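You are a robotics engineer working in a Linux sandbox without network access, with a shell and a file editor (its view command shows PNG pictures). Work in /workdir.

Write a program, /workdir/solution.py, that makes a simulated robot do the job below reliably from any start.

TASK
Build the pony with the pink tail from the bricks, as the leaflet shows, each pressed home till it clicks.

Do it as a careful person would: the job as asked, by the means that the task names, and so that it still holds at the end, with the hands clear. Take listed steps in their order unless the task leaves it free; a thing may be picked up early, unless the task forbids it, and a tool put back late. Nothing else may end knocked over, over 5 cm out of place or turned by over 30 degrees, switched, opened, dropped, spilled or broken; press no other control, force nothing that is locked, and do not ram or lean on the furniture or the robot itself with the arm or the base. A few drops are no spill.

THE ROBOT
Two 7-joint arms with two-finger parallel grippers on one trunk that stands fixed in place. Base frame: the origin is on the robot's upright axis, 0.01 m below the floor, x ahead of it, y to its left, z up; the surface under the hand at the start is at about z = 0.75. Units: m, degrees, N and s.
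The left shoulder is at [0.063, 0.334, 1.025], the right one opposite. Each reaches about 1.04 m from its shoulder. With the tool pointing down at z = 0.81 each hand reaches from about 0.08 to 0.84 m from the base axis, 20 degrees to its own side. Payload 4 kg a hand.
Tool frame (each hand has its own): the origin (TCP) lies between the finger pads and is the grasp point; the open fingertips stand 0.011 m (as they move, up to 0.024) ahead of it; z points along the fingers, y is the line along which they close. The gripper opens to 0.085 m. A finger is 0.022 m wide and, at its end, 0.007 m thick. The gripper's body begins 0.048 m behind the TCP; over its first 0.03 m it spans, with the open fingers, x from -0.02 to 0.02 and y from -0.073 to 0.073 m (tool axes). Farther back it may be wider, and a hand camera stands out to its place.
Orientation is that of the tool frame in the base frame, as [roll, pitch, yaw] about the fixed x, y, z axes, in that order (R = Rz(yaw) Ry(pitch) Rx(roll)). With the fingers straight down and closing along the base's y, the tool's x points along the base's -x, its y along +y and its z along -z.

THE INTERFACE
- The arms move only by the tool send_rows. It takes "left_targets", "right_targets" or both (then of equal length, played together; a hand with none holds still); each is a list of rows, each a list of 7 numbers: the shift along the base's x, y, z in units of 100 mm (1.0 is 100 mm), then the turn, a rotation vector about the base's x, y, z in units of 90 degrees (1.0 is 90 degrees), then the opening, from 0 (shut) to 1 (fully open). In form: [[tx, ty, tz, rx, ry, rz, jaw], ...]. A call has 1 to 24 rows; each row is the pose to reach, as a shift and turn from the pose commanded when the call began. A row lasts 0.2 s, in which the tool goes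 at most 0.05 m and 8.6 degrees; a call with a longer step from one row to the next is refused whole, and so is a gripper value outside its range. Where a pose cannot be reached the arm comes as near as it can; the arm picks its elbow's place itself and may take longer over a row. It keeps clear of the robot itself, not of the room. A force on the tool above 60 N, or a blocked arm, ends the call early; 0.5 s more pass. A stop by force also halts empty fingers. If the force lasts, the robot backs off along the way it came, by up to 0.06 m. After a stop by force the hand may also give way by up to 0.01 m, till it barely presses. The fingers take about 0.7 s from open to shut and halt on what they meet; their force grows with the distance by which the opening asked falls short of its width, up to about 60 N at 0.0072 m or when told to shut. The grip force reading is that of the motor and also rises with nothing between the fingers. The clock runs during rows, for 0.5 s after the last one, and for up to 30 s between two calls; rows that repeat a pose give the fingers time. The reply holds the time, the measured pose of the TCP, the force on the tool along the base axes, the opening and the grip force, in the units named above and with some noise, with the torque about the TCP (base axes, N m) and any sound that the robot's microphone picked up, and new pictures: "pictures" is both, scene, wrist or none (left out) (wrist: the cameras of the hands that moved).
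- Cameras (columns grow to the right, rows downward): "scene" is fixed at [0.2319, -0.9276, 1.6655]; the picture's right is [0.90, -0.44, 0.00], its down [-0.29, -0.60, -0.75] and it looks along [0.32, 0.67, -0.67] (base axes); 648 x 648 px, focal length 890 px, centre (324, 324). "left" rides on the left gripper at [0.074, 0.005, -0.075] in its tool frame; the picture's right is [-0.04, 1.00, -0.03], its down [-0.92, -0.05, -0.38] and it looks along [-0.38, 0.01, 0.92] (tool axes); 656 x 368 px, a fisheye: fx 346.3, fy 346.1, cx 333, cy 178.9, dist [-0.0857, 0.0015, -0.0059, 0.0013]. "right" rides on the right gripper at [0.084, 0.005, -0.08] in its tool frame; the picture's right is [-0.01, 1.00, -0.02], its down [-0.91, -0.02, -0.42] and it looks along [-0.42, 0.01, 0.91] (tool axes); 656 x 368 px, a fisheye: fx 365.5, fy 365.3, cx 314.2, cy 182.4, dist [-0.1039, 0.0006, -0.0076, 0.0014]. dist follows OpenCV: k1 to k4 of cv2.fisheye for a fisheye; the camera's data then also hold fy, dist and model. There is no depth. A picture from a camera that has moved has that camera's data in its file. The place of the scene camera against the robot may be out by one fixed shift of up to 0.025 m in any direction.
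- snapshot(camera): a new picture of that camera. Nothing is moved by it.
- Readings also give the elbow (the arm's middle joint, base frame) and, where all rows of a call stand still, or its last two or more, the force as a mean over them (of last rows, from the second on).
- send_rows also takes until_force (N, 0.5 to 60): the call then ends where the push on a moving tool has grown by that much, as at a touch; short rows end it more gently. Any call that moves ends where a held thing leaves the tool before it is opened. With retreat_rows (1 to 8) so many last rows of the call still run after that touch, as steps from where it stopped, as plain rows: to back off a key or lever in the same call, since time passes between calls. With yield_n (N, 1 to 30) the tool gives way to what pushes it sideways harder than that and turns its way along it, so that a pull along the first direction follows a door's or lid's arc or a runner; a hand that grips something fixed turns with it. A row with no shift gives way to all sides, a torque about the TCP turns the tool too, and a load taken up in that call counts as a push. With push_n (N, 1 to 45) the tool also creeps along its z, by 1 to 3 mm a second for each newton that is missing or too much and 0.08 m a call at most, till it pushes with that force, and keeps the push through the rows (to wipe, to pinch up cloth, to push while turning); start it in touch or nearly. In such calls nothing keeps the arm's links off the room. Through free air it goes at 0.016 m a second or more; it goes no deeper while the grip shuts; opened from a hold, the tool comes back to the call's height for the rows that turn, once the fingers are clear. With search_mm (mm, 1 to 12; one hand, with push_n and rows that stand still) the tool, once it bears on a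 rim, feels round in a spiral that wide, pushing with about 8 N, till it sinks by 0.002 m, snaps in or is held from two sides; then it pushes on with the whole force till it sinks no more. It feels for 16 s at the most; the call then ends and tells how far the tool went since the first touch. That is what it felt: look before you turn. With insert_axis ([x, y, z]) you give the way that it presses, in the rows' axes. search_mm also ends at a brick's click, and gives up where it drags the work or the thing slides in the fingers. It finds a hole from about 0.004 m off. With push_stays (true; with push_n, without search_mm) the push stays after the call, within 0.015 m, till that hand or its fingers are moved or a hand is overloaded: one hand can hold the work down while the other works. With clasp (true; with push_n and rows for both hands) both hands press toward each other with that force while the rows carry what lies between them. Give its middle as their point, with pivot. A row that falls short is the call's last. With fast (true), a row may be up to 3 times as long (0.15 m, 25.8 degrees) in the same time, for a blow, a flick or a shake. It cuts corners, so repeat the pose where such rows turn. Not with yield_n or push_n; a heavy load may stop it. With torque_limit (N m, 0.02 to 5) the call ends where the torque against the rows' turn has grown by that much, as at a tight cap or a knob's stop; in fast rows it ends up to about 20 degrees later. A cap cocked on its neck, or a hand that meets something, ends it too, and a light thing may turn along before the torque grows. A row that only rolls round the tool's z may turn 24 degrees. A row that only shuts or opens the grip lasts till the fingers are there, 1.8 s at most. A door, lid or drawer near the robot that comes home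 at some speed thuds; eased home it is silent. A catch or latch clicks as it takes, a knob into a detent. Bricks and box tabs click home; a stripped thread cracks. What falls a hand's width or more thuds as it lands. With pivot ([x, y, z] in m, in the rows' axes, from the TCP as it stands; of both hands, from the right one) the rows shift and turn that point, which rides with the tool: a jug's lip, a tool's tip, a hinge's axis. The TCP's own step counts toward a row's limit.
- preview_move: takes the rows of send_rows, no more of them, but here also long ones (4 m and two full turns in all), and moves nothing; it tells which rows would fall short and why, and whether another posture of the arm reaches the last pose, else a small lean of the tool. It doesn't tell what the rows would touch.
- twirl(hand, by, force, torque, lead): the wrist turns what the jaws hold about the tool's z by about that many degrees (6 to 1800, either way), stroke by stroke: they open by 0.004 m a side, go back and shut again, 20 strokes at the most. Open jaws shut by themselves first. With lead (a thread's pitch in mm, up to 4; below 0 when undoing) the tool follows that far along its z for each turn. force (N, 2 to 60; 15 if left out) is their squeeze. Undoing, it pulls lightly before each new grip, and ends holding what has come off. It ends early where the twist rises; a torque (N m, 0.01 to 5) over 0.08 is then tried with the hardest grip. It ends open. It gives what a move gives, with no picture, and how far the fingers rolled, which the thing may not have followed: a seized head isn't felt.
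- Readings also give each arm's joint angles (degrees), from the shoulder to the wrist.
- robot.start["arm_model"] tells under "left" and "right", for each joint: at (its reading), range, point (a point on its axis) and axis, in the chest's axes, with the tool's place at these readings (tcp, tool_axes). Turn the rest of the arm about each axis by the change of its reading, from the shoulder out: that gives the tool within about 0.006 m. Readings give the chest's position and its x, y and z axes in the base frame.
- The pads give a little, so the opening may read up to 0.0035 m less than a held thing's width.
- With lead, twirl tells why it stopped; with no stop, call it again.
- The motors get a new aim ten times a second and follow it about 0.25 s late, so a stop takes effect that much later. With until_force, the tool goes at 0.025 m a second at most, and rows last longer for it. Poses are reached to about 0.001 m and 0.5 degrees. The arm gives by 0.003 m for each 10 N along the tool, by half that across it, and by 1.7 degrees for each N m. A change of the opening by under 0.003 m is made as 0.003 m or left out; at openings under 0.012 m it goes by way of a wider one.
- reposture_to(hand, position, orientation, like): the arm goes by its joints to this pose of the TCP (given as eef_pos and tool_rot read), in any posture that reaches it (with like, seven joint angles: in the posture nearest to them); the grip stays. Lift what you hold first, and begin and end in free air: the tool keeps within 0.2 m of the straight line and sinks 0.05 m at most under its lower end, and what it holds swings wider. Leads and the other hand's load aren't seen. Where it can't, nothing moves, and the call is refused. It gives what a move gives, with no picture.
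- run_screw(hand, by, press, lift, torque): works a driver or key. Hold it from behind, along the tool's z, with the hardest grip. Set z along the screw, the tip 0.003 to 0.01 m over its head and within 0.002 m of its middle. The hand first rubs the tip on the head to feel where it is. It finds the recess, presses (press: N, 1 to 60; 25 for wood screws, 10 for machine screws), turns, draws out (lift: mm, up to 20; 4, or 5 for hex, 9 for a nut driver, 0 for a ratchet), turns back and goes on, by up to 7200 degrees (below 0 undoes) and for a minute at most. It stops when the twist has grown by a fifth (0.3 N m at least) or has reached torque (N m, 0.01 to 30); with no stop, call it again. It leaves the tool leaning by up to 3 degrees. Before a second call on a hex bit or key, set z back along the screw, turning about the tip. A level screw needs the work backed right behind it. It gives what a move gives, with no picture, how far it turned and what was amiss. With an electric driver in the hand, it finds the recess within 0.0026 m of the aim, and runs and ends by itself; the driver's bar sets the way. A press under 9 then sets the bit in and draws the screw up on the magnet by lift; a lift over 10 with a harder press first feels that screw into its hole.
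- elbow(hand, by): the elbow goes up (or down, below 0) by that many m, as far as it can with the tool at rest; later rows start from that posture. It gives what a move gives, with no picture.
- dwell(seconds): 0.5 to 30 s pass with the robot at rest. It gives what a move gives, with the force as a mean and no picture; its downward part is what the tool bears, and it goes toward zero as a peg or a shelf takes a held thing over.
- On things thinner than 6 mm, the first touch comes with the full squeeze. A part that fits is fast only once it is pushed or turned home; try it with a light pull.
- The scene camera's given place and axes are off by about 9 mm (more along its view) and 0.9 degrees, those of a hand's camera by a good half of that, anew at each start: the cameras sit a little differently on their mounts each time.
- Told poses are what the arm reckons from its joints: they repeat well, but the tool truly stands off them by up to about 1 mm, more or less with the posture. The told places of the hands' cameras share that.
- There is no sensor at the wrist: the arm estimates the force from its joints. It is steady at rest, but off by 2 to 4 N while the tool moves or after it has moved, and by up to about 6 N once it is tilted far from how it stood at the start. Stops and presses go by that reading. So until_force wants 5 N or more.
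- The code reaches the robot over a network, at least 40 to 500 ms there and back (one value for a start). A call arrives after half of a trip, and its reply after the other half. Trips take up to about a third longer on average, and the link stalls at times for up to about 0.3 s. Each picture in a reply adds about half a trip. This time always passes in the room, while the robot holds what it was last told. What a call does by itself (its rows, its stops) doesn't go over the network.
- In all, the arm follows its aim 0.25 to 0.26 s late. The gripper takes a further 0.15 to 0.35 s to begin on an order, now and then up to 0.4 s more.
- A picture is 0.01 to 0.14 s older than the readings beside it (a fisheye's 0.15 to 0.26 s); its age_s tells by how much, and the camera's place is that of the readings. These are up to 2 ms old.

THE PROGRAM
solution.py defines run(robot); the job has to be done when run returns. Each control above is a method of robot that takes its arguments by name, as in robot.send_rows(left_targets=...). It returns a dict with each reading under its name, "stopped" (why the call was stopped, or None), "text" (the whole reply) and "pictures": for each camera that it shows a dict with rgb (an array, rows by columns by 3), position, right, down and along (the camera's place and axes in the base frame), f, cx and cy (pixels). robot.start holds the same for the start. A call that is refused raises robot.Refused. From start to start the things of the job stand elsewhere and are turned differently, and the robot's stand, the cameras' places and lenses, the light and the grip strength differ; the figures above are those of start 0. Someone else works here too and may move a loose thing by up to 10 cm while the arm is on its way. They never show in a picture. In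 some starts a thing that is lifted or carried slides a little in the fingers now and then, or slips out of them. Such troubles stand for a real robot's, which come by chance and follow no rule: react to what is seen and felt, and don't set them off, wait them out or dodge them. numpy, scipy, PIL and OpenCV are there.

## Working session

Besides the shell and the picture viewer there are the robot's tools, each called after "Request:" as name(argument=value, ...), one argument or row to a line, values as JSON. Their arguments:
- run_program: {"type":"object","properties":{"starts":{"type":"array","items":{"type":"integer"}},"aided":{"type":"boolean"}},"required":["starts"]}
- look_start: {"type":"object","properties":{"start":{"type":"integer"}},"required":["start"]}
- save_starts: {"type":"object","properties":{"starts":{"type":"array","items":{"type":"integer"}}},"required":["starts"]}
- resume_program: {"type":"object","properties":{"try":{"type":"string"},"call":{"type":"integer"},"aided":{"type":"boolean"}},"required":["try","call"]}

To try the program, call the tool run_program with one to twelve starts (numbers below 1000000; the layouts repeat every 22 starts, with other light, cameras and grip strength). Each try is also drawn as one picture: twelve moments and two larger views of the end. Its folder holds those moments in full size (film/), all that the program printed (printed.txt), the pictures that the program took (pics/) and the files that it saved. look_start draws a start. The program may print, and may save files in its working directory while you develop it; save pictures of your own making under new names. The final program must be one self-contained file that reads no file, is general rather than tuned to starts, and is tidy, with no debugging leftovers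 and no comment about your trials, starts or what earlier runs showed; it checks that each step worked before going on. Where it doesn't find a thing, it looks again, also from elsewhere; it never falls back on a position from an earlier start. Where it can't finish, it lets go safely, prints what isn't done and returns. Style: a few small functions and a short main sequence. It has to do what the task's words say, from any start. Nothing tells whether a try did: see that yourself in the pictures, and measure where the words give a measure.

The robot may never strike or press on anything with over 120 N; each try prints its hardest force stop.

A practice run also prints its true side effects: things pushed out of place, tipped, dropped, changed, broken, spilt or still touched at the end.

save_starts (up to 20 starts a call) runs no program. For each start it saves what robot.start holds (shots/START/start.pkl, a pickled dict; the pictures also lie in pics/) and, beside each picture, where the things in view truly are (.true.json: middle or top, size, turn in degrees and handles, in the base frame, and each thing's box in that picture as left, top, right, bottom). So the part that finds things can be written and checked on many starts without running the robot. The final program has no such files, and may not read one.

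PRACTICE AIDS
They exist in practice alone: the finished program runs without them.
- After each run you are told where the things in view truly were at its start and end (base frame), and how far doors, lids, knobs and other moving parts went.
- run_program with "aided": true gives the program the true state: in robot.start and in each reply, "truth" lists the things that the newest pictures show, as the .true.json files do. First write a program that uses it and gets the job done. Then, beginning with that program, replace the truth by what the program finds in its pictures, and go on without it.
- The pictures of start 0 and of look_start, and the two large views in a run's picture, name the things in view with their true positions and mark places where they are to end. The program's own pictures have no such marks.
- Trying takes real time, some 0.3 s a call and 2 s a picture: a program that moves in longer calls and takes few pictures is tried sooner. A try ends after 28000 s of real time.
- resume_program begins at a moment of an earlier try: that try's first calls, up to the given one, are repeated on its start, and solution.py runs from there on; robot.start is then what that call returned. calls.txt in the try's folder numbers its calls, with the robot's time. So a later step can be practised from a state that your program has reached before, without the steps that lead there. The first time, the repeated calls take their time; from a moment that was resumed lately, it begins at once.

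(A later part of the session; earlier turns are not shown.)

```bash
cd /workdir && ls dev && cat dev/mk.sh && wc -l dev/p1.py dev/p2.py dev/p3.py && cat dev/p1.py
```

```text
base.py
calls.py
cmd.py
common.py
dbg.py
e1.py
e2.py
e3.py
e4.py
e5.py
e6.py
ed.py
endcheck.py
fallen.py
final_030.py
fix4.pkl
hand0.py
leaf0.py
mk.sh
mkexp.py
mklay.py
mont.py
p1.py
p1_old.py
p1_v2.py
p1_v3.py
p1_v4.py
p1_v5.py
p2.py
p2_v1.py
p2_v2.py
p2_v3.py
p2_v4.py
p2_v5.py
p3.py
p3_v1.py
p3_v2.py
p3_v3.py
p3_v4.py
p3_v5.py
pecks.py
perch.py
pp.py
presses.py
sol.py
summ.py
t1.py
t_122.py
t_bias.py
t_cal.py
t_close.py
t_clut.py
t_corner.py
t_det.py
t_det2.py
t_det3.py
t_det4.py
t_ear.py
t_ear2.py
t_fall.py
t_fall2.py
t_hp.py
t_leaf.py
t_lift.py
t_map.py
t_peg.py
t_perch.py
t_pk.py
t_plan.py
t_rad.py
t_sup.py
t_sway.py
t_tile.py
t_turn.py
t_under.py
t_view.py
v.py
vis0.py
#!/bin/sh
# mk.sh [final]
cd /workdir; cat dev/p1.py dev/p2.py dev/p3.py > dev/sol.py
if [ "$1" = final ]; then cp dev/sol.py solution.py; else cat dev/sol.py dev/dbg.py > solution.py; fi
python -m py_compile solution.py && wc -l solution.py
  623 dev/p1.py
  296 dev/p2.py
  518 dev/p3.py
 1437 total
"""Builds the brick pony on the green base plate, step by step as its leaflet shows.

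Poses are 4 x 4 matrices in the robot's base frame. A piece's origin is the middle of its underside.
"""
from collections import Counter
from contextlib import suppress
from dataclasses import dataclass
from functools import lru_cache
from itertools import combinations, permutations, product

import cv2
import numpy as np
from numpy.linalg import inv, norm
from scipy.optimize import least_squares
from scipy.spatial.transform import Rotation

# ---------------------------------------------------------------- the kit

PITCH, BRICK, PLATE = 0.016, 0.0192, 0.0064
STUD_HEIGHT, STUD_RADIUS, DOT_RADIUS, TUBE_RADIUS = 0.0042, 0.0048, 0.0029, 0.0068
UP = np.array([0.0, 0.0, 1.0])


@dataclass(frozen=True)
class Shape:
    name: str
    cols: int
    rows: int
    height: float
    period: int  # degrees after which it looks the same again; 0 if it always does
    round: bool = False

    @property
    def half(self):
        return np.array([self.cols * PITCH - 0.0005, self.rows * PITCH - 0.0005, self.height]) / 2

    @property
    def studs(self):
        cols = {"tile": [], "slope": [1]}.get(self.name, range(self.cols))
        return [np.array([i - (self.cols - 1) / 2, j - (self.rows - 1) / 2, 0]) * PITCH
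                for i in cols for j in range(self.rows)]


BASE = Shape("base plate", 10, 6, PLATE, 180)
SQUARE = Shape("2x2 brick", 2, 2, BRICK, 90)
HEAD = Shape("2x3 brick", 3, 2, BRICK, 180)
BEAM = Shape("2x6 brick", 6, 2, BRICK, 180)
ROUND = Shape("round brick", 2, 2, BRICK, 90, round=True)
SLOPE = Shape("slope", 2, 2, BRICK, 360)
FLAT = Shape("plate", 2, 2, PLATE, 90)
TILE = Shape("tile", 2, 2, PLATE, 90)
PEG = Shape("1x1 round brick", 1, 1, BRICK, 0, round=True)

# Colour, shape, then the middle's column and row on the base and the level in plate heights.
# Columns run from tail to head, rows from the leaflet's lower side to its upper one.
PONY = [
    ("pink", ROUND, 1.5, 2.5, 0), ("purple", SQUARE, 3.5, 2.5, 0), ("purple", SQUARE, 7.5, 2.5, 0),
    ("pink", ROUND, 1.5, 2.5, 3), ("white", SQUARE, 3.5, 2.5, 3), ("white", SQUARE, 7.5, 2.5, 3),
    ("pink", SLOPE, 1.5, 2.5, 6), ("white", BEAM, 5.5, 2.5, 6),
    ("white", SLOPE, 3.5, 2.5, 9), ("teal", FLAT, 5.5, 2.5, 9), ("white", SQUARE, 7.5, 2.5, 9),
    ("white", SQUARE, 7.5, 2.5, 12), ("yellow", TILE, 5.5, 2.5, 10),
    ("white", HEAD, 8, 2.5, 15),
    ("pink", SLOPE, 7.5, 2.5, 18),
]
# The two ears and the three flowers; which colour goes where is read from the leaflet.
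PEG_PLACES = [(8, 3, 21), (8, 2, 21), (9, 5, 0), (5, 0, 0), (0, 0, 0)]
PEG_COLOURS = ("red", "red", "yellow", "yellow", "blue")
KIT = [part[:2] for part in PONY] + [(colour, PEG) for colour in PEG_COLOURS]


# ---------------------------------------------------------------- geometry

def pose(at=(0, 0, 0), yaw=0.0, pitch=0.0, roll=0.0):
    matrix = np.eye(4)
    matrix[:3, :3] = Rotation.from_euler("xyz", [roll, pitch, yaw], degrees=True).as_matrix()
    matrix[:3, 3] = at
    return matrix


def small_move(values):
    """The pose for a shift and a rotation vector."""
    matrix = pose(values[:3])
    matrix[:3, :3] = Rotation.from_rotvec(values[3:6]).as_matrix()
    return matrix


def shifted(matrix, by):
    return pose(by) @ matrix


def apply(matrix, points):
    return np.asarray(points) @ matrix[:3, :3].T + matrix[:3, 3]


def unit(vectors):
    return vectors / (norm(vectors, axis=-1, keepdims=True) + 1e-12)


def wrap(angle, period=360):
    return (angle + period / 2) % period - period / 2


def yaw_of(matrix):
    return np.degrees(np.arctan2(matrix[1, 0], matrix[0, 0]))


def turn_between(start, end):
    return Rotation.from_matrix(end[:3, :3] @ start[:3, :3].T).as_rotvec(degrees=True)


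def distance(a, b):
    return norm(a[:3, 3] - b[:3, 3])


def circle(count):
    angles = np.arange(count) * 2 * np.pi / count
    return np.column_stack([np.cos(angles), np.sin(angles), np.zeros(count)])


def lattice(low, high, step):
    """Points that fill a box, its corners among them."""
    return np.array(list(product(*(np.linspace(a, b, int((b - a) / step) + 2) for a, b in zip(low, high)))))


@lru_cache(maxsize=None)
def body_points(shape):
    """Points that stand for the shape when room is measured."""
    points = lattice(shape.half * [-1, -1, 0], shape.half * [1, 1, 2], 0.012)
    if shape.round:
        points = np.vstack([circle(12) * shape.half[0] + z * UP for z in np.linspace(0, shape.height, 3)])
    if shape is SLOPE:
        points[:, 2] = np.minimum(points[:, 2], BRICK + points[:, 0] * (BRICK - PLATE) / PITCH)
    return np.vstack([points, *(stud + (shape.height + STUD_HEIGHT) * UP for stud in shape.studs)])


def rests(shape):
    """The turns with which the shape can lie on a table: upright, upside down, and on its sides."""
    sides = [pose(pitch=90) @ pose(yaw=side) for side in range(0, shape.period or 1, 30 if shape.round else 90)]
    return [pose(), pose(pitch=-141 if shape is SLOPE else 180), *sides]


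@dataclass(eq=False)
class Piece:
    colour: str
    shape: Shape
    place: np.ndarray

    def __str__(self):
        return f"{self.colour} {self.shape.name}"

    def at(self, place):
        return Piece(self.colour, self.shape, place)

    @property
    def kind(self):
        return self.colour, self.shape

    @property
    def middle(self):
        return apply(self.place, self.shape.half[2] * UP)

    @property
    def points(self):
        return apply(self.place, body_points(self.shape))

    @property
    def foot(self):
        """The point under its middle that is level with its lowest one."""
        return np.array([*self.middle[:2], self.points[:, 2].min()])

    def set_on(self, spot, turn=0):
        return self.at(pose(spot, turn) @ shifted(self.place, -self.foot))

    def gap(self, points):
        """How far the points are from the box round the piece's body."""
        local = apply(inv(self.place), points) - self.shape.half[2] * UP
        return norm(np.maximum(np.abs(local) - self.shape.half, 0), axis=-1)


# ---------------------------------------------------------------- edge models of the pieces

CREASE, RIM, HOLE = range(3)  # a sharp edge, a round side's outline, the edge of a dark hollow


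def line_edge(a, b, normal, other, kind=CREASE):
    """Samples of an edge: place, tangent, the normals of both faces, kind and length."""
    length = norm(b - a)
    count = max(1, round(length / 0.002))
    return [[*(a + (b - a) * (i + 0.5) / count), *unit(b - a), *normal, *other, kind, length / count]
            for i in range(count)]


def circle_edge(centre, radius, normal, kind=CREASE):
    """Likewise for a circle; with a negative radius, the hollow lies outside it."""
    count = max(12, round(abs(radius) / 0.00032))
    return [[*(centre + radius * out), *np.cross(normal, out), *normal, *(normal if kind == HOLE else out),
             kind, 2 * np.pi * abs(radius) / count] for out in circle(count)]


def cylinder_edges(foot, radius, height):
    samples = circle_edge(foot + height * UP, radius, UP)
    ring = circle(72 if radius > STUD_RADIUS else 24)
    for i in range(0, len(ring), 2):
        start = foot + radius * ring[i]
        samples += line_edge(start, start + height * UP, ring[i - 1], ring[i + 1], RIM)
    return samples


def block_edges(shape):
    (x, y, _), top = shape.half, shape.height
    left = [(0, top), (-x, PLATE)] if shape is SLOPE else [(-x, top)]
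    corners = np.array([(u, 0, z) for u, z in [(-x, 0), (x, 0), (x, top), *left]])
    side = np.array([0.0, 1.0, 0.0])
    normals = unit(np.cross(side, np.roll(corners, -1, axis=0) - corners))
    samples = []
    for i, corner in enumerate(corners):
        samples += line_edge(corner - y * side, corner + y * side, normals[i - 1], normals[i])
        for out in (side, -side):
            samples += line_edge(corners[i - 1] + y * out, corner + y * out, normals[i - 1], out)
    return samples


def underside_edges(shape):
    rings = list(product((np.arange(1, shape.cols) - shape.cols / 2) * PITCH, (STUD_RADIUS, -TUBE_RADIUS)))
    if shape.round:
        rings = [(0, shape.half[0] - 0.0027)]
    return sum((circle_edge([x, 0, 0], radius, -UP, HOLE) for x, radius in rings), [])


@lru_cache(maxsize=None)
def edge_model(shape):
    if shape.round:
        radius = shape.half[0]
        samples = cylinder_edges(0 * UP, radius, shape.height) + circle_edge(0 * UP, radius, -UP)
    else:
        samples = block_edges(shape)
    for stud in shape.studs:
        foot = stud + shape.height * UP
        samples += circle_edge(foot + STUD_HEIGHT * UP, DOT_RADIUS, UP, HOLE)
        samples += cylinder_edges(foot, STUD_RADIUS, STUD_HEIGHT)
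    return np.array(samples + underside_edges(shape))


def visible_edges(shape, place, eye):
    """Points, tangents, lengths, and masks for holes and for stud sides, of the edges seen from eye."""
    model = edge_model(shape)
    sight = unit(apply(inv(place), eye) - model[:, :3])
    hole, stud = model[:, 12] == HOLE, model[:, 2] > shape.height + 1e-6
    first, second = (np.sum(sight * model[:, i:i + 3], axis=1) > 0.35 * hole for i in (6, 9))
    seen = np.where(model[:, 12] == RIM, first ^ second, first | second) & (~stud | (sight[:, 2] > -0.2))
    lengths = model[:, 13] * norm(np.cross(sight, model[:, 3:6]), axis=1) * np.where(stud & (sight[:, 2] < 0.5), 0.4, 1)
    parts = apply(place, model[:, :3]), model[:, 3:6] @ place[:3, :3].T, lengths, hole, stud & ~hole
    return [part[seen] for part in parts]


# ---------------------------------------------------------------- seeing

class View:
    """A hand camera's picture; mount corrects the camera's told place."""

    def __init__(self, picture, mount, bodies=()):
        self.rgb = picture["rgb"]
        self.log = cv2.GaussianBlur(np.log(self.rgb.astype(np.float32) + 12), (0, 0), 0.6)
        self.focal = np.array([picture["f"], picture["fy"]])
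        self.centre = np.array([picture["cx"], picture["cy"]])
        self.lens = [*picture["dist"][::-1], 1]
        self.told = np.eye(4)
        self.told[:3] = np.column_stack([picture[key] for key in ("right", "down", "along", "position")])
        self.pose = self.told @ mount
        self.hide(bodies)

    def hide(self, bodies):
        """From now on, leaves out the lens's dark corners and what these sets of points cover."""
        self.clear = np.zeros(self.rgb.shape[:2], np.uint8)
        cv2.circle(self.clear, self.centre.astype(int), int(0.46 * self.rgb.shape[1]), 1, -1)
        for points in filter(len, bodies):
            cv2.fillConvexPoly(self.clear, cv2.convexHull(self.project(points).astype(np.int32)), 0)
        self.clear = cv2.erode(self.clear, np.ones((7, 7)), borderValue=0)

    @property
    def eye(self):
        return self.pose[:3, 3]

    def project(self, points):
        local = (points - self.eye) @ self.pose[:3, :3]
        radius = np.hypot(local[..., 0], local[..., 1]) + 1e-12
        angle = np.minimum(np.arctan2(radius, local[..., 2]), 1.3)
        scale = angle * np.polyval(self.lens, angle ** 2) / radius
        return local[..., :2] * scale[..., None] * self.focal + self.centre

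    def rays(self, pixels):
        flat = (np.asarray(pixels) - self.centre) / self.focal
        angles = np.linspace(0, 1.3, 300)
        angle = np.interp(norm(flat, axis=-1), angles * np.polyval(self.lens, angles ** 2), angles)
        local = np.concatenate([unit(flat) * np.sin(angle)[..., None], np.cos(angle)[..., None]], axis=-1)
        return local @ self.pose[:3, :3].T

    def on_level(self, pixels, z):
        rays = self.rays(pixels)
        return self.eye + rays * ((z - self.eye[2]) / np.minimum(rays[..., 2:], -0.01))

    def shows(self, points):
        pixels = np.clip(self.project(points).astype(int), 0, np.array(self.clear.shape[::-1]) - 1)
        return self.clear[pixels[..., 1], pixels[..., 0]] > 0

    def sample(self, grid):
        """The picture's log colours at a two-dimensional array of points."""
        pixels = self.project(grid).astype(np.float32)
        return cv2.remap(self.log, pixels, None, cv2.INTER_CUBIC, borderMode=cv2.BORDER_REPLICATE)

    def pixel_size(self, point):
        return norm(point - self.eye) / self.focal[0]


GAMMA = 1.5
FAINT = 0.03  # change of log brightness per pixel below which an edge hardly counts


def level_grid(centre, count, step):
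    offsets = (np.arange(count) - (count - 1) / 2) * step
    return centre + np.dstack([*np.meshgrid(offsets, offsets), np.zeros((count, count))])


def search(view, shape, guesses, reach):
    """The guesses, each shifted along the table by up to reach to where it fits best, the likeliest first."""
    cell = 0.001
    centre = apply(guesses[0], shape.half[2] * UP)
    size, slack = int((norm(shape.half) + 0.016) / cell), int(reach / cell)
    grid = level_grid(centre, 2 * (2 * (size + slack) + 1), cell / 2)
    dy, dx = np.gradient(view.sample(grid), cell / 2 / view.pixel_size(centre), axis=(0, 1))
    xx, yy, xy = (np.mean(a * b, axis=2) for a, b in ((dx, dx), (dy, dy), (dx, dy)))
    power = xx + yy + FAINT ** 2
    field = np.dstack([(xx - yy) / power, 2 * xy / power, np.full_like(xx, -0.1)]) * view.shows(grid)[..., None]
    field = cv2.resize(cv2.GaussianBlur(field.astype(np.float32), (0, 0), 1), None, fx=0.5, fy=0.5)
    results = []
    for guess in guesses:
        points, tangents, lengths, _, _ = visible_edges(shape, guess, view.eye)
        sight = points - view.eye
        flat = view.eye + sight * (centre[2] - view.eye[2]) / sight[:, 2:]
        x, y = np.clip(np.round((flat - centre)[:, :2] / cell).astype(int), -size, size).T + size
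        nx, ny = unit(np.cross(sight, tangents)[:, :2]).T
        template = np.zeros((2 * size + 1, 2 * size + 1, 3), np.float32)
        np.add.at(template, (y, x), np.column_stack([nx * nx - ny * ny, 2 * nx * ny, nx ** 0]) * lengths[:, None])
        _, best, _, (x, y) = cv2.minMaxLoc(cv2.matchTemplate(field, template, cv2.TM_CCORR))
< truncated lines 433-441 >
...ne] + across[:, None] * steps[:, None]))
    slope = np.diff(light, axis=1) / light.mean(axis=(1, 2), keepdims=True) * view.pixel_size(points[0]) / step / GAMMA
    strength = np.sqrt(np.mean(np.where(holes[:, None, None], np.maximum(slope, 0), slope) ** 2, axis=2))
    inner = strength[:, 1:-1]
    peaks = inner * ((inner > strength[:, :-2]) & (inner >= strength[:, 2:]))
    best, each = np.argmax(peaks * np.exp(-np.linspace(-0.8, 0.8, 15) ** 2), axis=1), np.arange(len(points))
    before, at, after = (strength[each, best + i] for i in range(3))
    fraction = 0.5 * (after - before) / np.maximum(2 * at - before - after, 1e-6)
    clarity = peaks[each, best] ** 2
    return (best - 7 + np.clip(fraction, -1, 1)) * step, clarity / (clarity + FAINT ** 2)


ON_TABLE = (0.01, 0.01, 0.0002, 1e-5, 1e-5, 0.2)  # how far a pose may be off: shifts (m), then turns (rad)
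ON_ANY_LEVEL = (0.01, 0.01, 0.01, 1e-5, 1e-5, 0.2)
ASKEW = (0.01, 0.01, 0.0002, 0.03, 0.03, 0.2)
ANYHOW = (0.01, 0.01, 0.01, 0.1, 0.1, 0.2)


def refine(view, shape, place, play=ON_TABLE, heading=0.0):
    """Pulls the shape's edges onto those of the picture; play is given in axes turned to the heading."""
    axes = np.kron(np.eye(2), pose(yaw=heading)[:3, :3])
    moved, stiffness = np.zeros(6), axes @ np.diag(np.array(play) ** -2.0) @ axes.T
    pixel = view.pixel_size(place[:3, 3])
    for reach, noise in zip((2.2, 2.2, 1.8, 1.5, 1.2, 1.2), (0.8, 0.5, 0.3, 0.2, 0.15, 0.15)):
        reach, noise = max(reach / 1000, 2 * pixel), max(noise / 1000, 0.4 * pixel)
        points, tangents, _, holes, stud_sides = visible_edges(shape, place, view.eye)
        across = unit(np.cross(points - view.eye, tangents))
        offsets, clarity = edge_offsets(view, points, across, holes, reach)
        clarity *= view.shows(points) * np.where(stud_sides, 0.1, 1)
        pivot = apply(place, shape.half[2] * UP)
        effect = np.hstack([across, np.cross(points - pivot, across)])
        move = np.zeros(6)
        for _ in range(4):
            weighted = effect.T * clarity / (noise ** 2 + (effect @ move - offsets) ** 2) / 10
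            move = np.linalg.solve(weighted @ effect + stiffness, weighted @ offsets - stiffness @ moved)
        moved += move
        place = pose(pivot) @ small_move(move) @ pose(-pivot) @ place
    return place


def support(view, shape, place):
    """How well the picture shows the shape's edges there; 1 at most."""
    points, tangents, lengths, _, _ = visible_edges(shape, place, view.eye)
    across = unit(np.cross(points - view.eye, tangents))
    along = unit(np.cross(points - view.eye, across))
    probes = np.stack([across, -across, along, -along], axis=1) * view.pixel_size(place[:3, 3]) / 2
    values = view.sample(points[:, None] + probes)
    over, beside = (np.mean((values[:, i] - values[:, i + 1]) ** 2, axis=1) for i in (0, 2))
    votes = (over - beside) / (over + beside + FAINT ** 2)
    lengths = lengths * view.shows(points)
    return votes @ lengths / (lengths.sum() + 0.005)


def fit(view, shape, guesses, reach, play=ON_TABLE):
    places = [refine(view, shape, place, play) for place in search(view, shape, guesses, reach)[:3]]
    return max(places, key=lambda place: support(view, shape, place))


TINTS = {"white": (-0.1, 0.03), "pink": (0.32, 0.25), "purple": (0.15, 0.65), "teal": (-1.0, 0.07),
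         "yellow": (0.2, -1.0), "red": (0.75, 0.0), "blue": (-0.55, 0.65), "green": (-0.7, -0.45)}


def tint(log_rgb):
    """Colour without brightness: log of red and of blue over green."""
    return log_rgb[..., ::2] - log_rgb[..., 1:2]


def colour_doubts(tints):
    """For each colour, how much farther the tints are from it than from the nearest one."""
    gaps = {name: norm(tints - value, axis=-1) for name, value in TINTS.items()}
    return {name: gap - np.min(list(gaps.values()), axis=0) for name, gap in gaps.items()}


def is_green(log_rgb):
    return np.all(tint(log_rgb) < [-0.27, -0.08], axis=-1)


def outlines(mask, least):
    found = cv2.findContours(mask.astype(np.uint8), cv2.RETR_EXTERNAL, cv2.CHAIN_APPROX_NONE)[0]
    return sorted((c[:, 0] for c in found if cv2.contourArea(c) >= least), key=cv2.contourArea, reverse=True)


# ---------------------------------------------------------------- finding the base plate

def base_guesses(view, table):
    """Rough poses for green patches, or pairs of them, of the base plate's size; table is its foot's rough height."""
    patches = outlines(is_green(cv2.GaussianBlur(view.log, (0, 0), 1)), 1500)[:3]
    for outline in patches + [np.vstack(pair) for pair in combinations(patches, 2)]:
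        rim = view.on_level(outline, table + PLATE)
        (x, y), sides, yaw = cv2.minAreaRect(rim[:, :2].astype(np.float32))
        scale = 2 * BASE.half[:2].sum() / sum(sides)
        if 0.75 < scale < 1.25:
            middle = view.eye + scale * ([x, y, table + PLATE] - view.eye) - PLATE * UP
            yield pose(middle, yaw + 90 * (sides[0] < sides[1]))


def fit_base(view, guess, play):
    """The base plate's pose near the guess, or None where its studs or its outline don't bear it out."""
    guesses = [guess @ pose(yaw=turn) for turn in np.linspace(-4.5, 4.5, 7)]
    place = refine(view, BASE, fit(view, BASE, guesses, 0.007, np.minimum(play, ON_ANY_LEVEL)), play)
    grid = level_grid(PLATE * UP, 28, PITCH / 2)
    green, seen = is_green(view.sample(apply(place, grid))), view.shows(apply(place, grid))
    wrong = [np.sum(seen & (green != np.all(np.abs(grid[..., :2] - slip) < BASE.half[:2], axis=2)))
             for slip in [(0, 0), *circle(4)[:, :2] * PITCH]]
    return place if wrong[0] < min(wrong[1:]) + 5 and support(view, BASE, place) > 0.35 else None


def solve_mount(sightings):
    """From pairs of told camera pose and seen base pose: mount correction, base pose, worst misfit (m)."""
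    def misfits(values):
        mount, base = small_move(values), pose(values[6:9], values[9])
        seen = [told @ mount @ inv(told) @ place for told, place in sightings]
        return np.array([[*(place - base)[:3, 3], *turn_between(base, place) * 0.0015] for place in seen])

    def residuals(values):
        return np.concatenate([misfits(values).ravel() / 0.0002, values[:3] / 0.005, values[3:6] / 0.008])

    last = sightings[-1][1]
    values = least_squares(residuals, [0] * 6 + [*last[:3, 3], yaw_of(last)], x_scale="jac", loss="soft_l1").x
    return small_move(values), pose(values[6:9], values[9]), np.abs(misfits(values)).max()


# ---------------------------------------------------------------- finding the loose pieces

SPOT_HEIGHT = 0.012  # over the surface, of the places at which pieces are looked for
UPRIGHT, FALLEN, PERCHED, LEANING = range(4)  # the poses that a search takes in, the commonest first


def likeness(view, piece):
    """Support for the piece by its edges, less the doubt about its colour."""
    rings = apply(piece.place, piece.shape.half[2] * UP + circle(16) * piece.shape.half[1] * [[[0.3]], [[0.55]]])
    doubts = colour_doubts(np.median(tint(view.sample(rings)), axis=(0, 1)))
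    return support(view, piece.shape, piece.place) - doubts[piece.colour]


def merit(view, piece):
    """Like likeness, but favours the piece that explains more edges."""
    return (likeness(view, piece) - 0.35) * visible_edges(piece.shape, piece.place, view.eye)[2].sum()


def busy_spots(view, table):
    """Places just over the table round which the picture has edges in all directions."""
    grid = level_grid(np.array([*view.eye[:2], table + SPOT_HEIGHT]), 440, 0.001)
    dy, dx = np.gradient(view.sample(grid), axis=(0, 1))
    xx, yy, xy = (np.mean(a * b, axis=2) for a, b in ((dx, dx), (dy, dy), (dx, dy)))
    weight = view.shows(grid) / (xx + yy + 0.08 ** 2)
    xx, yy, xy = (cv2.GaussianBlur(part * weight, (0, 0), 11) for part in (xx, yy, xy))
    busy = xx + yy - np.hypot(xx - yy, 2 * xy)
    return grid[(busy == cv2.dilate(busy, np.ones((15, 15)))) & (busy > 0.03)]


def spots_on_table(views, known):
    """Pairs of a view and a busy spot in it, clear of the known pieces; the first of these is the base plate."""
    return [(view, spot) for view in views for spot in busy_spots(view, known[0].foot[2])
            if spot[0] > 0.42 and abs(spot[1]) < 0.55 and all(piece.gap(spot) > 0.006 for piece in known)]


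def spots_by_pieces(views, known, colour):
    """Likewise for the places on and beside the known pieces that have the colour in all views that show them."""
    grids = [(piece, level_grid(np.array([*piece.middle[:2], floor + SPOT_HEIGHT]), 27, 0.008))
             for piece in known for floor in (known[0].foot[2], piece.points[:, 2].max() - 0.001)]
    spots = np.vstack([grid[piece.gap(grid) < 0.02] for piece, grid in grids])
    shown, wrong = [], 0
    for view in views:
        sights = spots + unit(view.eye - spots) * np.arange(0, 0.15, 0.005)[:, None, None]
        shown.append(view.shows(spots) & np.all([piece.gap(sights) > 0.003 for piece in known], axis=(0, 1)))
        wrong |= shown[-1] & (colour_doubts(tint(view.sample(spots[None] - 0.006 * UP)[0]))[colour] > 0.15)
    return [(view, spot) for view, mask in zip(views, shown) for spot in spots[mask & (wrong == 0)]]


def nearest_pairs(pairs):
    """Keeps, for each spot, the two views that have it most squarely below them."""
    chosen = []
    for view, spot in sorted(pairs, key=lambda pair: norm(pair[0].eye - pair[1])):
        if view.shows(spot + circle(8) * 0.025).all() and sum(norm(spot - other) < 0.02 for _, other in chosen) < 2:
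            chosen.append((view, spot))
    return chosen


def fit_at(view, piece, foot, play=ON_TABLE):
    """The best fit near the foot for a piece that lies on the same face as this one."""
    shape = piece.shape
    yaws = range(0, (shape.period or 1) if abs(piece.place[2, 2]) > 0.9 else 360, 6 if shape is BEAM else 15)
    return piece.at(fit(view, shape, [piece.set_on(foot, yaw).place for yaw in yaws], max(shape.half[0], 0.012), play))


def candidates(pairs, colour, shape, effort):
    """Pairs of a view and a piece of that kind that it may show, for pairs of a view and a spot."""
    turns = {UPRIGHT: [pose()], LEANING: [pose(pitch=tilt) for tilt in (30, 60, 120, 150)]}.get(effort, rests(shape))
    play = ASKEW if effort > FALLEN else ON_TABLE
    for (view, spot), turn in product(pairs, turns):
        if np.median(colour_doubts(tint(view.sample(spot - 0.004 * UP + circle(8)[None] * 0.005)))[colour]) < 0.2:
            yield view, fit_at(view, Piece(colour, shape, turn), spot - SPOT_HEIGHT * UP, play)


def witnesses(views, piece):
    """The three near views that bear the piece out best, each with the piece as fitted to it."""
    showing = [view for view in views if view.shows(piece.points).all()]
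    near = sorted(showing, key=lambda view: norm(view.eye - piece.middle))[:5]
    pairs = [(view, piece.at(refine(view, piece.shape, piece.place))) for view in near]
    pairs = [(view, seen if distance(seen.place, piece.place) < 0.004 else piece) for view, seen in pairs]
    return sorted(pairs, key=lambda pair: -likeness(*pair))[:3]


def overlap(piece, other):
    return any(b.gap(0.4 * a.middle + 0.6 * a.points).min() == 0 for a, b in permutations([piece, other]))


def find_pieces(views, wanted, known, effort):
    """Those of the wanted kinds of pieces on which several pictures agree, clear of the known pieces."""
    rated, apart = [], spots_on_table(views, known)
    for colour, shape in dict.fromkeys(wanted):
        pairs = nearest_pairs(apart) + nearest_pairs(spots_by_pieces(views, known, colour) if effort > FALLEN else [])
        for view, piece in candidates(pairs, colour, shape, effort):
            if likeness(view, piece) > 0.4 and not any(overlap(piece, other) for other in known):
                best = witnesses(views, piece)
                if len(best) > 1 and np.mean([likeness(*pair) for pair in best]) > 0.43:
                    rated.append((np.mean([merit(*pair) for pair in best]), piece))
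    found, wanted = [], list(wanted)
    for _, piece in sorted(rated, key=lambda entry: -entry[0]):
        if piece.kind in wanted and not any(overlap(piece, other) for other in found):
            found.append(piece)
            wanted.remove(piece.kind)
    return found


# ---------------------------------------------------------------- reading the leaflet

PANEL_HEIGHTS = np.array([[0.021], [0.021], [0.068], [0.068]])  # of the corners of its picture from above


def corner_rays(view, outline):
    """Rays to the corners of the four-sided figure round an outline, from the lower left one anticlockwise."""
    local = view.rays(outline) @ view.pose[:3, :3]
    hull = cv2.convexHull((1000 * local[:, :2] / local[:, 2:]).astype(np.float32))
    corners = cv2.approxPolyN(hull, 4).reshape(-1, 2) / 1000
    right, down = (corners - corners.mean(axis=0)).T
    return np.insert(corners[np.argsort(np.arctan2(-down, right))], 2, 1, axis=1) @ view.pose[:3, :3].T


def panels(view, table):
    """The leaflet's picture from above, if it shows: its size in pixels, its corners, its colours stud by stud."""
    for outline in outlines(is_green(view.log) | (norm(tint(view.log) - TINTS["white"], axis=2) > 0.4), 1200):
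        rays = corner_rays(view, outline)
        weights = np.linalg.lstsq(np.column_stack([-rays[0], rays[1], rays[3]]), rays[2])[0]
        origin, right, top = rays[[0, 1, 3]] * weights[:, None]
        across, up = np.meshgrid((np.arange(50) + 0.5) / 50, (np.arange(30) + 0.5) / 30)
        flat = view.sample(view.eye + origin + across[..., None] * (right - origin) + up[..., None] * (top - origin))
        cells = tint(cv2.blur(flat, (3, 3))[2::5, 2::5])
        doubts = colour_doubts(cells - cells[2:4, 3:5].mean(axis=(0, 1)) + TINTS["white"])
        pony = [doubts["pink"][2:4, 1:3], doubts["yellow"][2:4, 5:7], doubts["green"][[1, 4]]]
        if max(part.mean() for part in pony) < 0.1:
            corners = view.eye + rays * (table + PANEL_HEIGHTS - view.eye[2]) / rays[:, 2:]
            yield cv2.contourArea(outline), corners, doubts


def peg_colours(found):
    """The colours for PEG_PLACES that fit the sightings of the picture from above best."""
    def doubt(colours):
        return sum(size * doubts[colour][row, col]
                   for size, _, doubts in found for colour, (col, row, _) in zip(colours, PEG_PLACES))
    return min(permutations(PEG_COLOURS), key=doubt)


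def leaflet_points(corners):
    """Points on the leaflet, which stands like a tent, from the corners of the picture at its lower right."""
    along = corners[1] + corners[2] - corners[0] - corners[3]
    foot = pose(corners[1] - PANEL_HEIGHTS[1] * UP, np.degrees(np.arctan2(along[1], along[0]))) @ pose([0, -0.012, 0])
    sheet = lattice([-0.41, 0, 0], [0.015, 0.3, 0], 0.015)[::2]
    back = sheet[(sheet[:, 0] < -0.4) | (sheet[:, 0] > 0.01)]
    return np.vstack([apply(foot @ pose(roll=60), sheet), apply(foot @ pose([0, 0.2, 0], roll=100), back)])
```

```bash
cd /workdir && cat dev/p2.py
```

```text
# ---------------------------------------------------------------- the hands

FULL_OPENING = 0.085
REACH, EASY_REACH = 0.725, 0.71  # from shoulder to wrist, with the elbow still a little bent
HAND_LENGTH, PAD = 0.309, 0.011  # wrist to TCP, and half a finger's width
LEANS = (-10, 0, 10, 18, 26, 34, 42, 50, 58)
TIPPING_LEANS = (-30, 60)
EASY_POSTURE = [-15, 10, 0, 110, 0, 38, 0]


class Trouble(Exception):
    """A step didn't work out."""


def tool(at, heading, tilt):
    """The hand pointing down, then tilted to point toward the heading, with its camera on top."""
    return pose(at, heading, -tilt, 180)


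def tilt_of(hand):
    return np.degrees(np.arctan2(hand[2, 0], -hand[2, 2]))


def fingertip(opening):
    return np.sqrt(0.0571 ** 2 - (opening / 2 - 0.0049) ** 2) - 0.0328


@lru_cache
def hand_boxes(opening):
    """Lower and upper corners of boxes round the hand's +y half, the finger's parts first."""
    inner, tip = opening / 2 + 0.002, fingertip(opening)
    return np.array([
        [(-PAD, inner, tip - 0.018), (PAD, inner + 0.009, tip)],
        [(-0.013, inner, tip - 0.036), (0.013, inner + 0.02, tip - 0.018)],
        [(-0.021, inner, -0.048), (0.021, inner + 0.034, tip - 0.036)],
        [(-0.021, 0, -0.078), (0.021, 0.068, -0.03)],
        [(-0.04, 0, -0.11), (0.04, 0.068, -0.075)],
        [(-0.065, 0, -0.125), (0.04, 0.027, -0.083)],
        [(0.04, 0, -0.125), (0.106, 0.02, -0.075)],
        [(0.04, 0, -0.178), (0.087, 0.048, -0.135)],
        [(-0.046, 0, -0.36), (0.046, 0.046, -0.11)]])


def room(hand, opening, points):
    """The least distance between the hand and the points."""
    local = apply(inv(hand), points)
    local[:, 1] = np.abs(local[:, 1])
    local = local[np.all((local > [-0.1, -1, -0.4]) & (local < [0.14, 0.11, 0.06]), axis=1), None]
    low, high = np.moveaxis(hand_boxes(opening), 1, 0)
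    return norm(np.maximum(np.maximum(low - local, local - high), 0), axis=2).min(initial=0.035)


class Arm:
    def __init__(self, robot, name):
        self.robot, self.name = robot, name
        self.side = 1 if name == "left" else -1
        self.shoulder = np.array([0.063, 0.334 * self.side, 1.025])
        self.home = tool([0.5, 0.45 * self.side, 1.0], 0, 22)
        self.mount = np.eye(4)
        self.opening = FULL_OPENING
        self.held = None  # the piece in the fingers, with its pose in the tool frame
        self.clicks = 0  # less the pops of pieces that came off again
        self.snags = []  # poses that it failed to get to
        self.read(robot.start)
        self.aim = self.pose

    def read(self, reply):
        self.pose = pose(reply[f"{self.name}_eef_pos"], *reply[f"{self.name}_tool_rot"][::-1])
        self.width = reply[f"{self.name}_grip_width"]
        self.load = reply[f"{self.name}_contact_force"][2]
        heard = reply.get("heard") or ""
        self.clicks += heard.count("click") - heard.count("pop")
        return reply

    def heading(self, hand):
        """Where the hand is turned to, within the range that the wrist can wind through."""
        return wrap(np.degrees(np.arctan2(hand[0, 1], -hand[1, 1])) + 45 * self.side) - 45 * self.side

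    def to_wrist(self, hand):
        return apply(hand, -HAND_LENGTH * UP) - self.shoulder

    def strain(self, hand):
        """A cost for bringing the hand there; infinite out of the arm's reach."""
        wrist = self.to_wrist(hand)
        twist = self.side * (self.heading(hand) - np.degrees(np.arctan2(wrist[1], wrist[0])))
        outward = hand[:2, 2] @ unit(wrist[:2])
        bent_back = outward < 1.6 * norm(wrist) - 1.45
        if not 0.3 < norm(wrist) < REACH or not -150 < twist < 115 or bent_back or self.side * hand[1, 3] < -0.3:
            return np.inf
        snags = sum(distance(hand, snag) < 0.02 and norm(turn_between(hand, snag)) < 20 for snag in self.snags)
        return (max(0, norm(wrist) - 0.64) / 0.04) ** 2 + (twist / 100) ** 4 + 30 * max(0, outward - 0.7) + 2 * snags

    def within_reach(self, hand, reach=EASY_REACH):
        wrist = self.to_wrist(hand)
        return shifted(hand, unit(wrist * [1, 1, 0]) * min(0, reach - norm(wrist)))

    def steps(self, start, end, step):
        """Poses from start to end, drawn in where the hand's turning would stretch the arm."""
        shift, spin = (end - start)[:3, 3], self.heading(end) - self.heading(start)
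        lean = turn_between(start, pose(yaw=-spin) @ end)
        count = int(max(norm(shift) / step, np.hypot(norm(lean), spin) / 7.5)) + 1
        reach = max(EASY_REACH, norm(self.to_wrist(start)), norm(self.to_wrist(end)))
        for part in np.arange(1, count + 1) / count:
            turned = small_move([0, 0, 0, *np.radians(lean) * part]) @ shifted(start, -start[:3, 3])
            yield self.within_reach(pose(start[:3, 3] + shift * part, spin * part) @ turned, reach)

    def path(self, goals, step):
        return [hand for start, end in zip([self.aim, *goals], goals) for hand in self.steps(start, end, step)]

    def send(self, hands, **options):
        rows = [[*(hand - self.aim)[:3, 3] * 10, *turn_between(self.aim, hand) / 90, self.opening / FULL_OPENING]
                for hand in hands]
        try:
            reply = self.read(self.robot.send_rows(**{f"{self.name}_targets": np.array(rows).tolist()}, **options))
        except self.robot.Refused as refusal:
            raise Trouble(f"a move was refused ({refusal})") from None
        self.aim = self.pose if reply["stopped"] else hands[-1]
        if self.held and self.width < 0.004:
            lost, self.held = self.held, None
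            raise Trouble(f"the {lost} slipped out of the fingers")
        return reply

    def move(self, *goals, step=0.035, **options):
        """Goes straight from goal to goal, and checks that the hand keeps up."""
        path = self.path(goals, step)
        for part in (path[first:first + 22] for first in range(0, len(path), 22)):
            stopped = self.send(part, **options)["stopped"]
            if stopped and "left the tool" in stopped and not self.held:
                return self.move(*goals, step=step, **options)
            if distance(self.pose, part[-1]) > 0.005 or norm(turn_between(self.pose, part[-1])) > 3:
                self.aim = self.pose
                self.snags.append(goals[-1])
                raise Trouble(f"the {self.name} hand didn't get to its goal")

    def set_opening(self, opening):
        self.opening = opening
        self.send([self.aim] * 3)

    def press(self, force, probe=np.inf):
        """Bears down till a click or that force, then eases off; returns how far the hand sank.

        Only what gives is pressed harder than with the probe force. The arm yields mostly at its shoulder,
        so the aim swings about the shoulder to keep the hand level.
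        """
        start, top, sunk = self.aim, self.pose[2, 3], 0
        out = (start[:3, 3] - self.shoulder) * [1, 1, 0]
        dip = small_move([0, 0, 0, *np.cross(UP, out) * 0.004 / (out @ out)])
        swing = pose(self.shoulder) @ dip @ pose(-self.shoulder)
        for _ in range(12):
            limit = min(force, probe * (1 + (sunk > 0.00015) + (sunk > 0.0007)))
            if self.clicks > 0 or self.load > limit or sunk > 0.006:
                break
            level = small_move([0, 0, 0, *np.radians(turn_between(self.pose, start)) @ self.aim[:3, :3] / 2])
            if self.send([swing @ self.aim @ level] * 2)["stopped"]:
                return sunk
            sunk = max(sunk, top - self.pose[2, 3])
        self.send(self.path([shifted(start, (self.pose - start)[:3, 3])], 0.004))
        return sunk

    def go_home(self):
        """Swings the arm, in free air, into its easy posture, if need be by way of a straight wrist."""
        angles = Rotation.from_matrix(self.home[:3, :3]).as_euler("xyz", degrees=True)
        for tilt in (45, 65, 22):
            try:
                self.read(self.robot.reposture_to(hand=self.name, position=self.home[:3, 3].tolist(),
                                                  orientation=angles.tolist(), like=EASY_POSTURE))
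                self.aim = self.home if distance(self.pose, self.home) < 0.003 else self.pose
                return
            except self.robot.Refused:
                self.move(tool(self.home[:3, 3] + [0.05, 0, 0.1], 0, tilt))

    def look(self, hidden=()):
        return View(self.send([self.aim] * 2, pictures="wrist")["pictures"][self.name], self.mount, hidden)

    def aimed_at(self, point, heading, tilt, away):
        """The hand's pose from which its camera has the point straight ahead, that far away."""
        return tool(point, heading, tilt) @ pose([0.38 * away - 0.08, 0, 0.078 - 0.925 * away])

    def bodies(self):
        """Sets of points for the fingers' parts and for what they hold."""
        parts = [lattice(*box, 1) * [1, sign, 1] for box in hand_boxes(self.width)[:3] for sign in (1, -1)]
        return [apply(self.pose, points) for points in parts + ([self.held.points] if self.held else [])]


# ---------------------------------------------------------------- choosing grips

@dataclass
class Hold:
    """An arm's grip on a piece at some place."""
    cost: float
    arm: Arm
    kind: object
    piece: Piece
    grip: np.ndarray  # the tool's pose in the piece's frame
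    width: float
    back: np.ndarray  # the way by which the hand comes and goes

    @property
    def hand(self):
        return self.piece.place @ self.grip

    @property
    def hover(self):
        return shifted(self.hand, self.back)


def upright_grip(shape, turn, lean):
    """The grip and its width, with the pads low on the piece but clear of studs below, and bearing on its middle."""
    width = 2 * shape.half[1 if turn % 180 == 0 else 0]
    clear, top = (0.0065 if shape.height == BRICK else 0.0008), shape.height
    if shape is SLOPE and turn % 180:
        clear, top = 0.0008, PLATE
    pad = apply(tool([0, 0, 0], 0, lean), lattice([-PAD, 0, -0.03], [PAD, 0, 0], 0.001))
    rise = clear - pad[:, 2].min()
    ahead = min(-pad[pad[:, 2] + rise < top, 0].mean(), PITCH - 0.0013 - pad[:, 0].max())
    return pose(yaw=turn) @ tool([ahead, 0, rise], 0, lean) @ pose(-fingertip(width) * UP), width


@lru_cache(maxsize=None)
def grips(shape, firm=False):
    """Kind, tool pose, width and cost of the grips on a shape; grips of one kind differ only by its symmetry."""
    turns = range(0, 360, 15 if shape is PEG else 180 if shape is BEAM or (shape is SLOPE and firm) else 90)
    return [((turn % (shape.period or 1), lean), *upright_grip(shape, turn, lean),
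             5 * (shape is SLOPE and turn % 180 > 0)) for turn in turns for lean in LEANS]


def touches(shape):
    """Like grips, for the shut fingers' lower edge on top of the piece."""
    top = shape.height * UP + (np.mean(shape.studs, axis=0) * 0.75 + STUD_HEIGHT * UP if shape.studs else 0)
    return [("touch", tool(top, turn, lean) @ pose([PAD * np.sign(lean), 0, -fingertip(0)]), 0, 0)
            for turn in range(0, 360, 90) for lean in LEANS]


def pinch(piece, floor, heading, lean):
    """The grip and its width for a piece that lies anyhow, with the fingertips just over the floor."""
    points = apply(pose(yaw=-heading), piece.points)
    (length, width, height), (x, y, _) = np.ptp(points, axis=0), (points.min(axis=0) + points.max(axis=0)) / 2
    ahead, _, rise = np.abs(tool([0, 0, 0], 0, lean)[:3, 0]) * PAD
    x += np.sign(lean) * (min(length / 2 + 0.002, 0.015) - ahead)
    tip = [x, y, floor + max(0.001, height / 2 - 0.016) + rise]
    return inv(piece.place) @ pose(yaw=heading) @ tool(tip, 0, lean) @ pose(-fingertip(PITCH) * UP), width


def endwise(grip):
    """Whether a pad bears on the piece's hollow underside, where it wedges if it squeezes hard."""
    return abs(grip[2, 1]) > 0.75


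def pinches(piece, floor):
    """Like grips, for pinches from all sides; the narrow ones cost least."""
    options = [pinch(piece, floor, heading, lean) for heading in range(0, 360, 15) for lean in LEANS]
    least = min(width for _, width in options)
    return [("pinch", grip, width, 15 + 300 * (width - least) + 10 * endwise(grip))
            for grip, width in options if width < 0.06]


def tipping_grips(piece, floor):
    """Like grips, for those from which the hand's swing to its other tipping lean turns the studs up most."""
    x, y, _ = min(piece.place[:3, :3].T, key=lambda axis: abs(axis[2]))
    headings, options = np.degrees(np.arctan2(y, x)) + [0, 90, 180, 270], []
    for heading, (lean, other) in product(headings, permutations(TIPPING_LEANS)):
        grip, width = pinch(piece, floor, heading, lean)
        if width < 0.06:
            options.append(((tool([0, 0, 0], 0, other) @ inv(grip))[2, 2], grip, width))
    best = max(option[0] for option in options)
    return [("tip", grip, width, 0) for upright, grip, width in options if upright > best - 0.4]


def holds(arms, piece, choices, obstacles, spare=0.014, from_above=False):
    """The cheapest hold on the piece for each arm and kind of grip, with room to open the fingers by spare."""
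    best = {}
    obstacles = obstacles[norm(obstacles - piece.middle, axis=1) < 0.35]
    for arm, (kind, grip, width, cost) in product(arms, choices):
        hand = piece.place @ grip
        back = 0.035 * UP if from_above else -0.065 * hand[:3, 2]
        way = [hand] + [shifted(hand, 0.01 * UP + part * back) for part in (0, 0.5, 1)]
        cost += max(map(arm.strain, way)) + ((tilt_of(hand) - 20) / 22) ** 2
        if cost < (best[arm, kind].cost if (arm, kind) in best else np.inf):
            least = min(room(spot, width + spare, obstacles) for spot in way)
            scrapes = room(hand, width - 0.004, obstacles) < 0.001
            cost += 0.01 / (least + 0.0001) + 10 * scrapes
            if least > 0.001 and ((arm, kind) not in best or cost < best[arm, kind].cost):
                best[arm, kind] = Hold(cost, arm, kind, piece, grip, width, 0.01 * UP + back)
    return best


def cheapest(options):
    return min(options, key=lambda hold: hold.cost, default=None)


def cheapest_move(starts, ends):
    """Cost, first hold and last hold of the best move that keeps one grip throughout."""
    moves = [(starts[key].cost + ends[key].cost, starts[key], ends[key]) for key in starts if key in ends]
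    return min(moves, key=lambda move: move[0], default=(np.inf, None, None))
```

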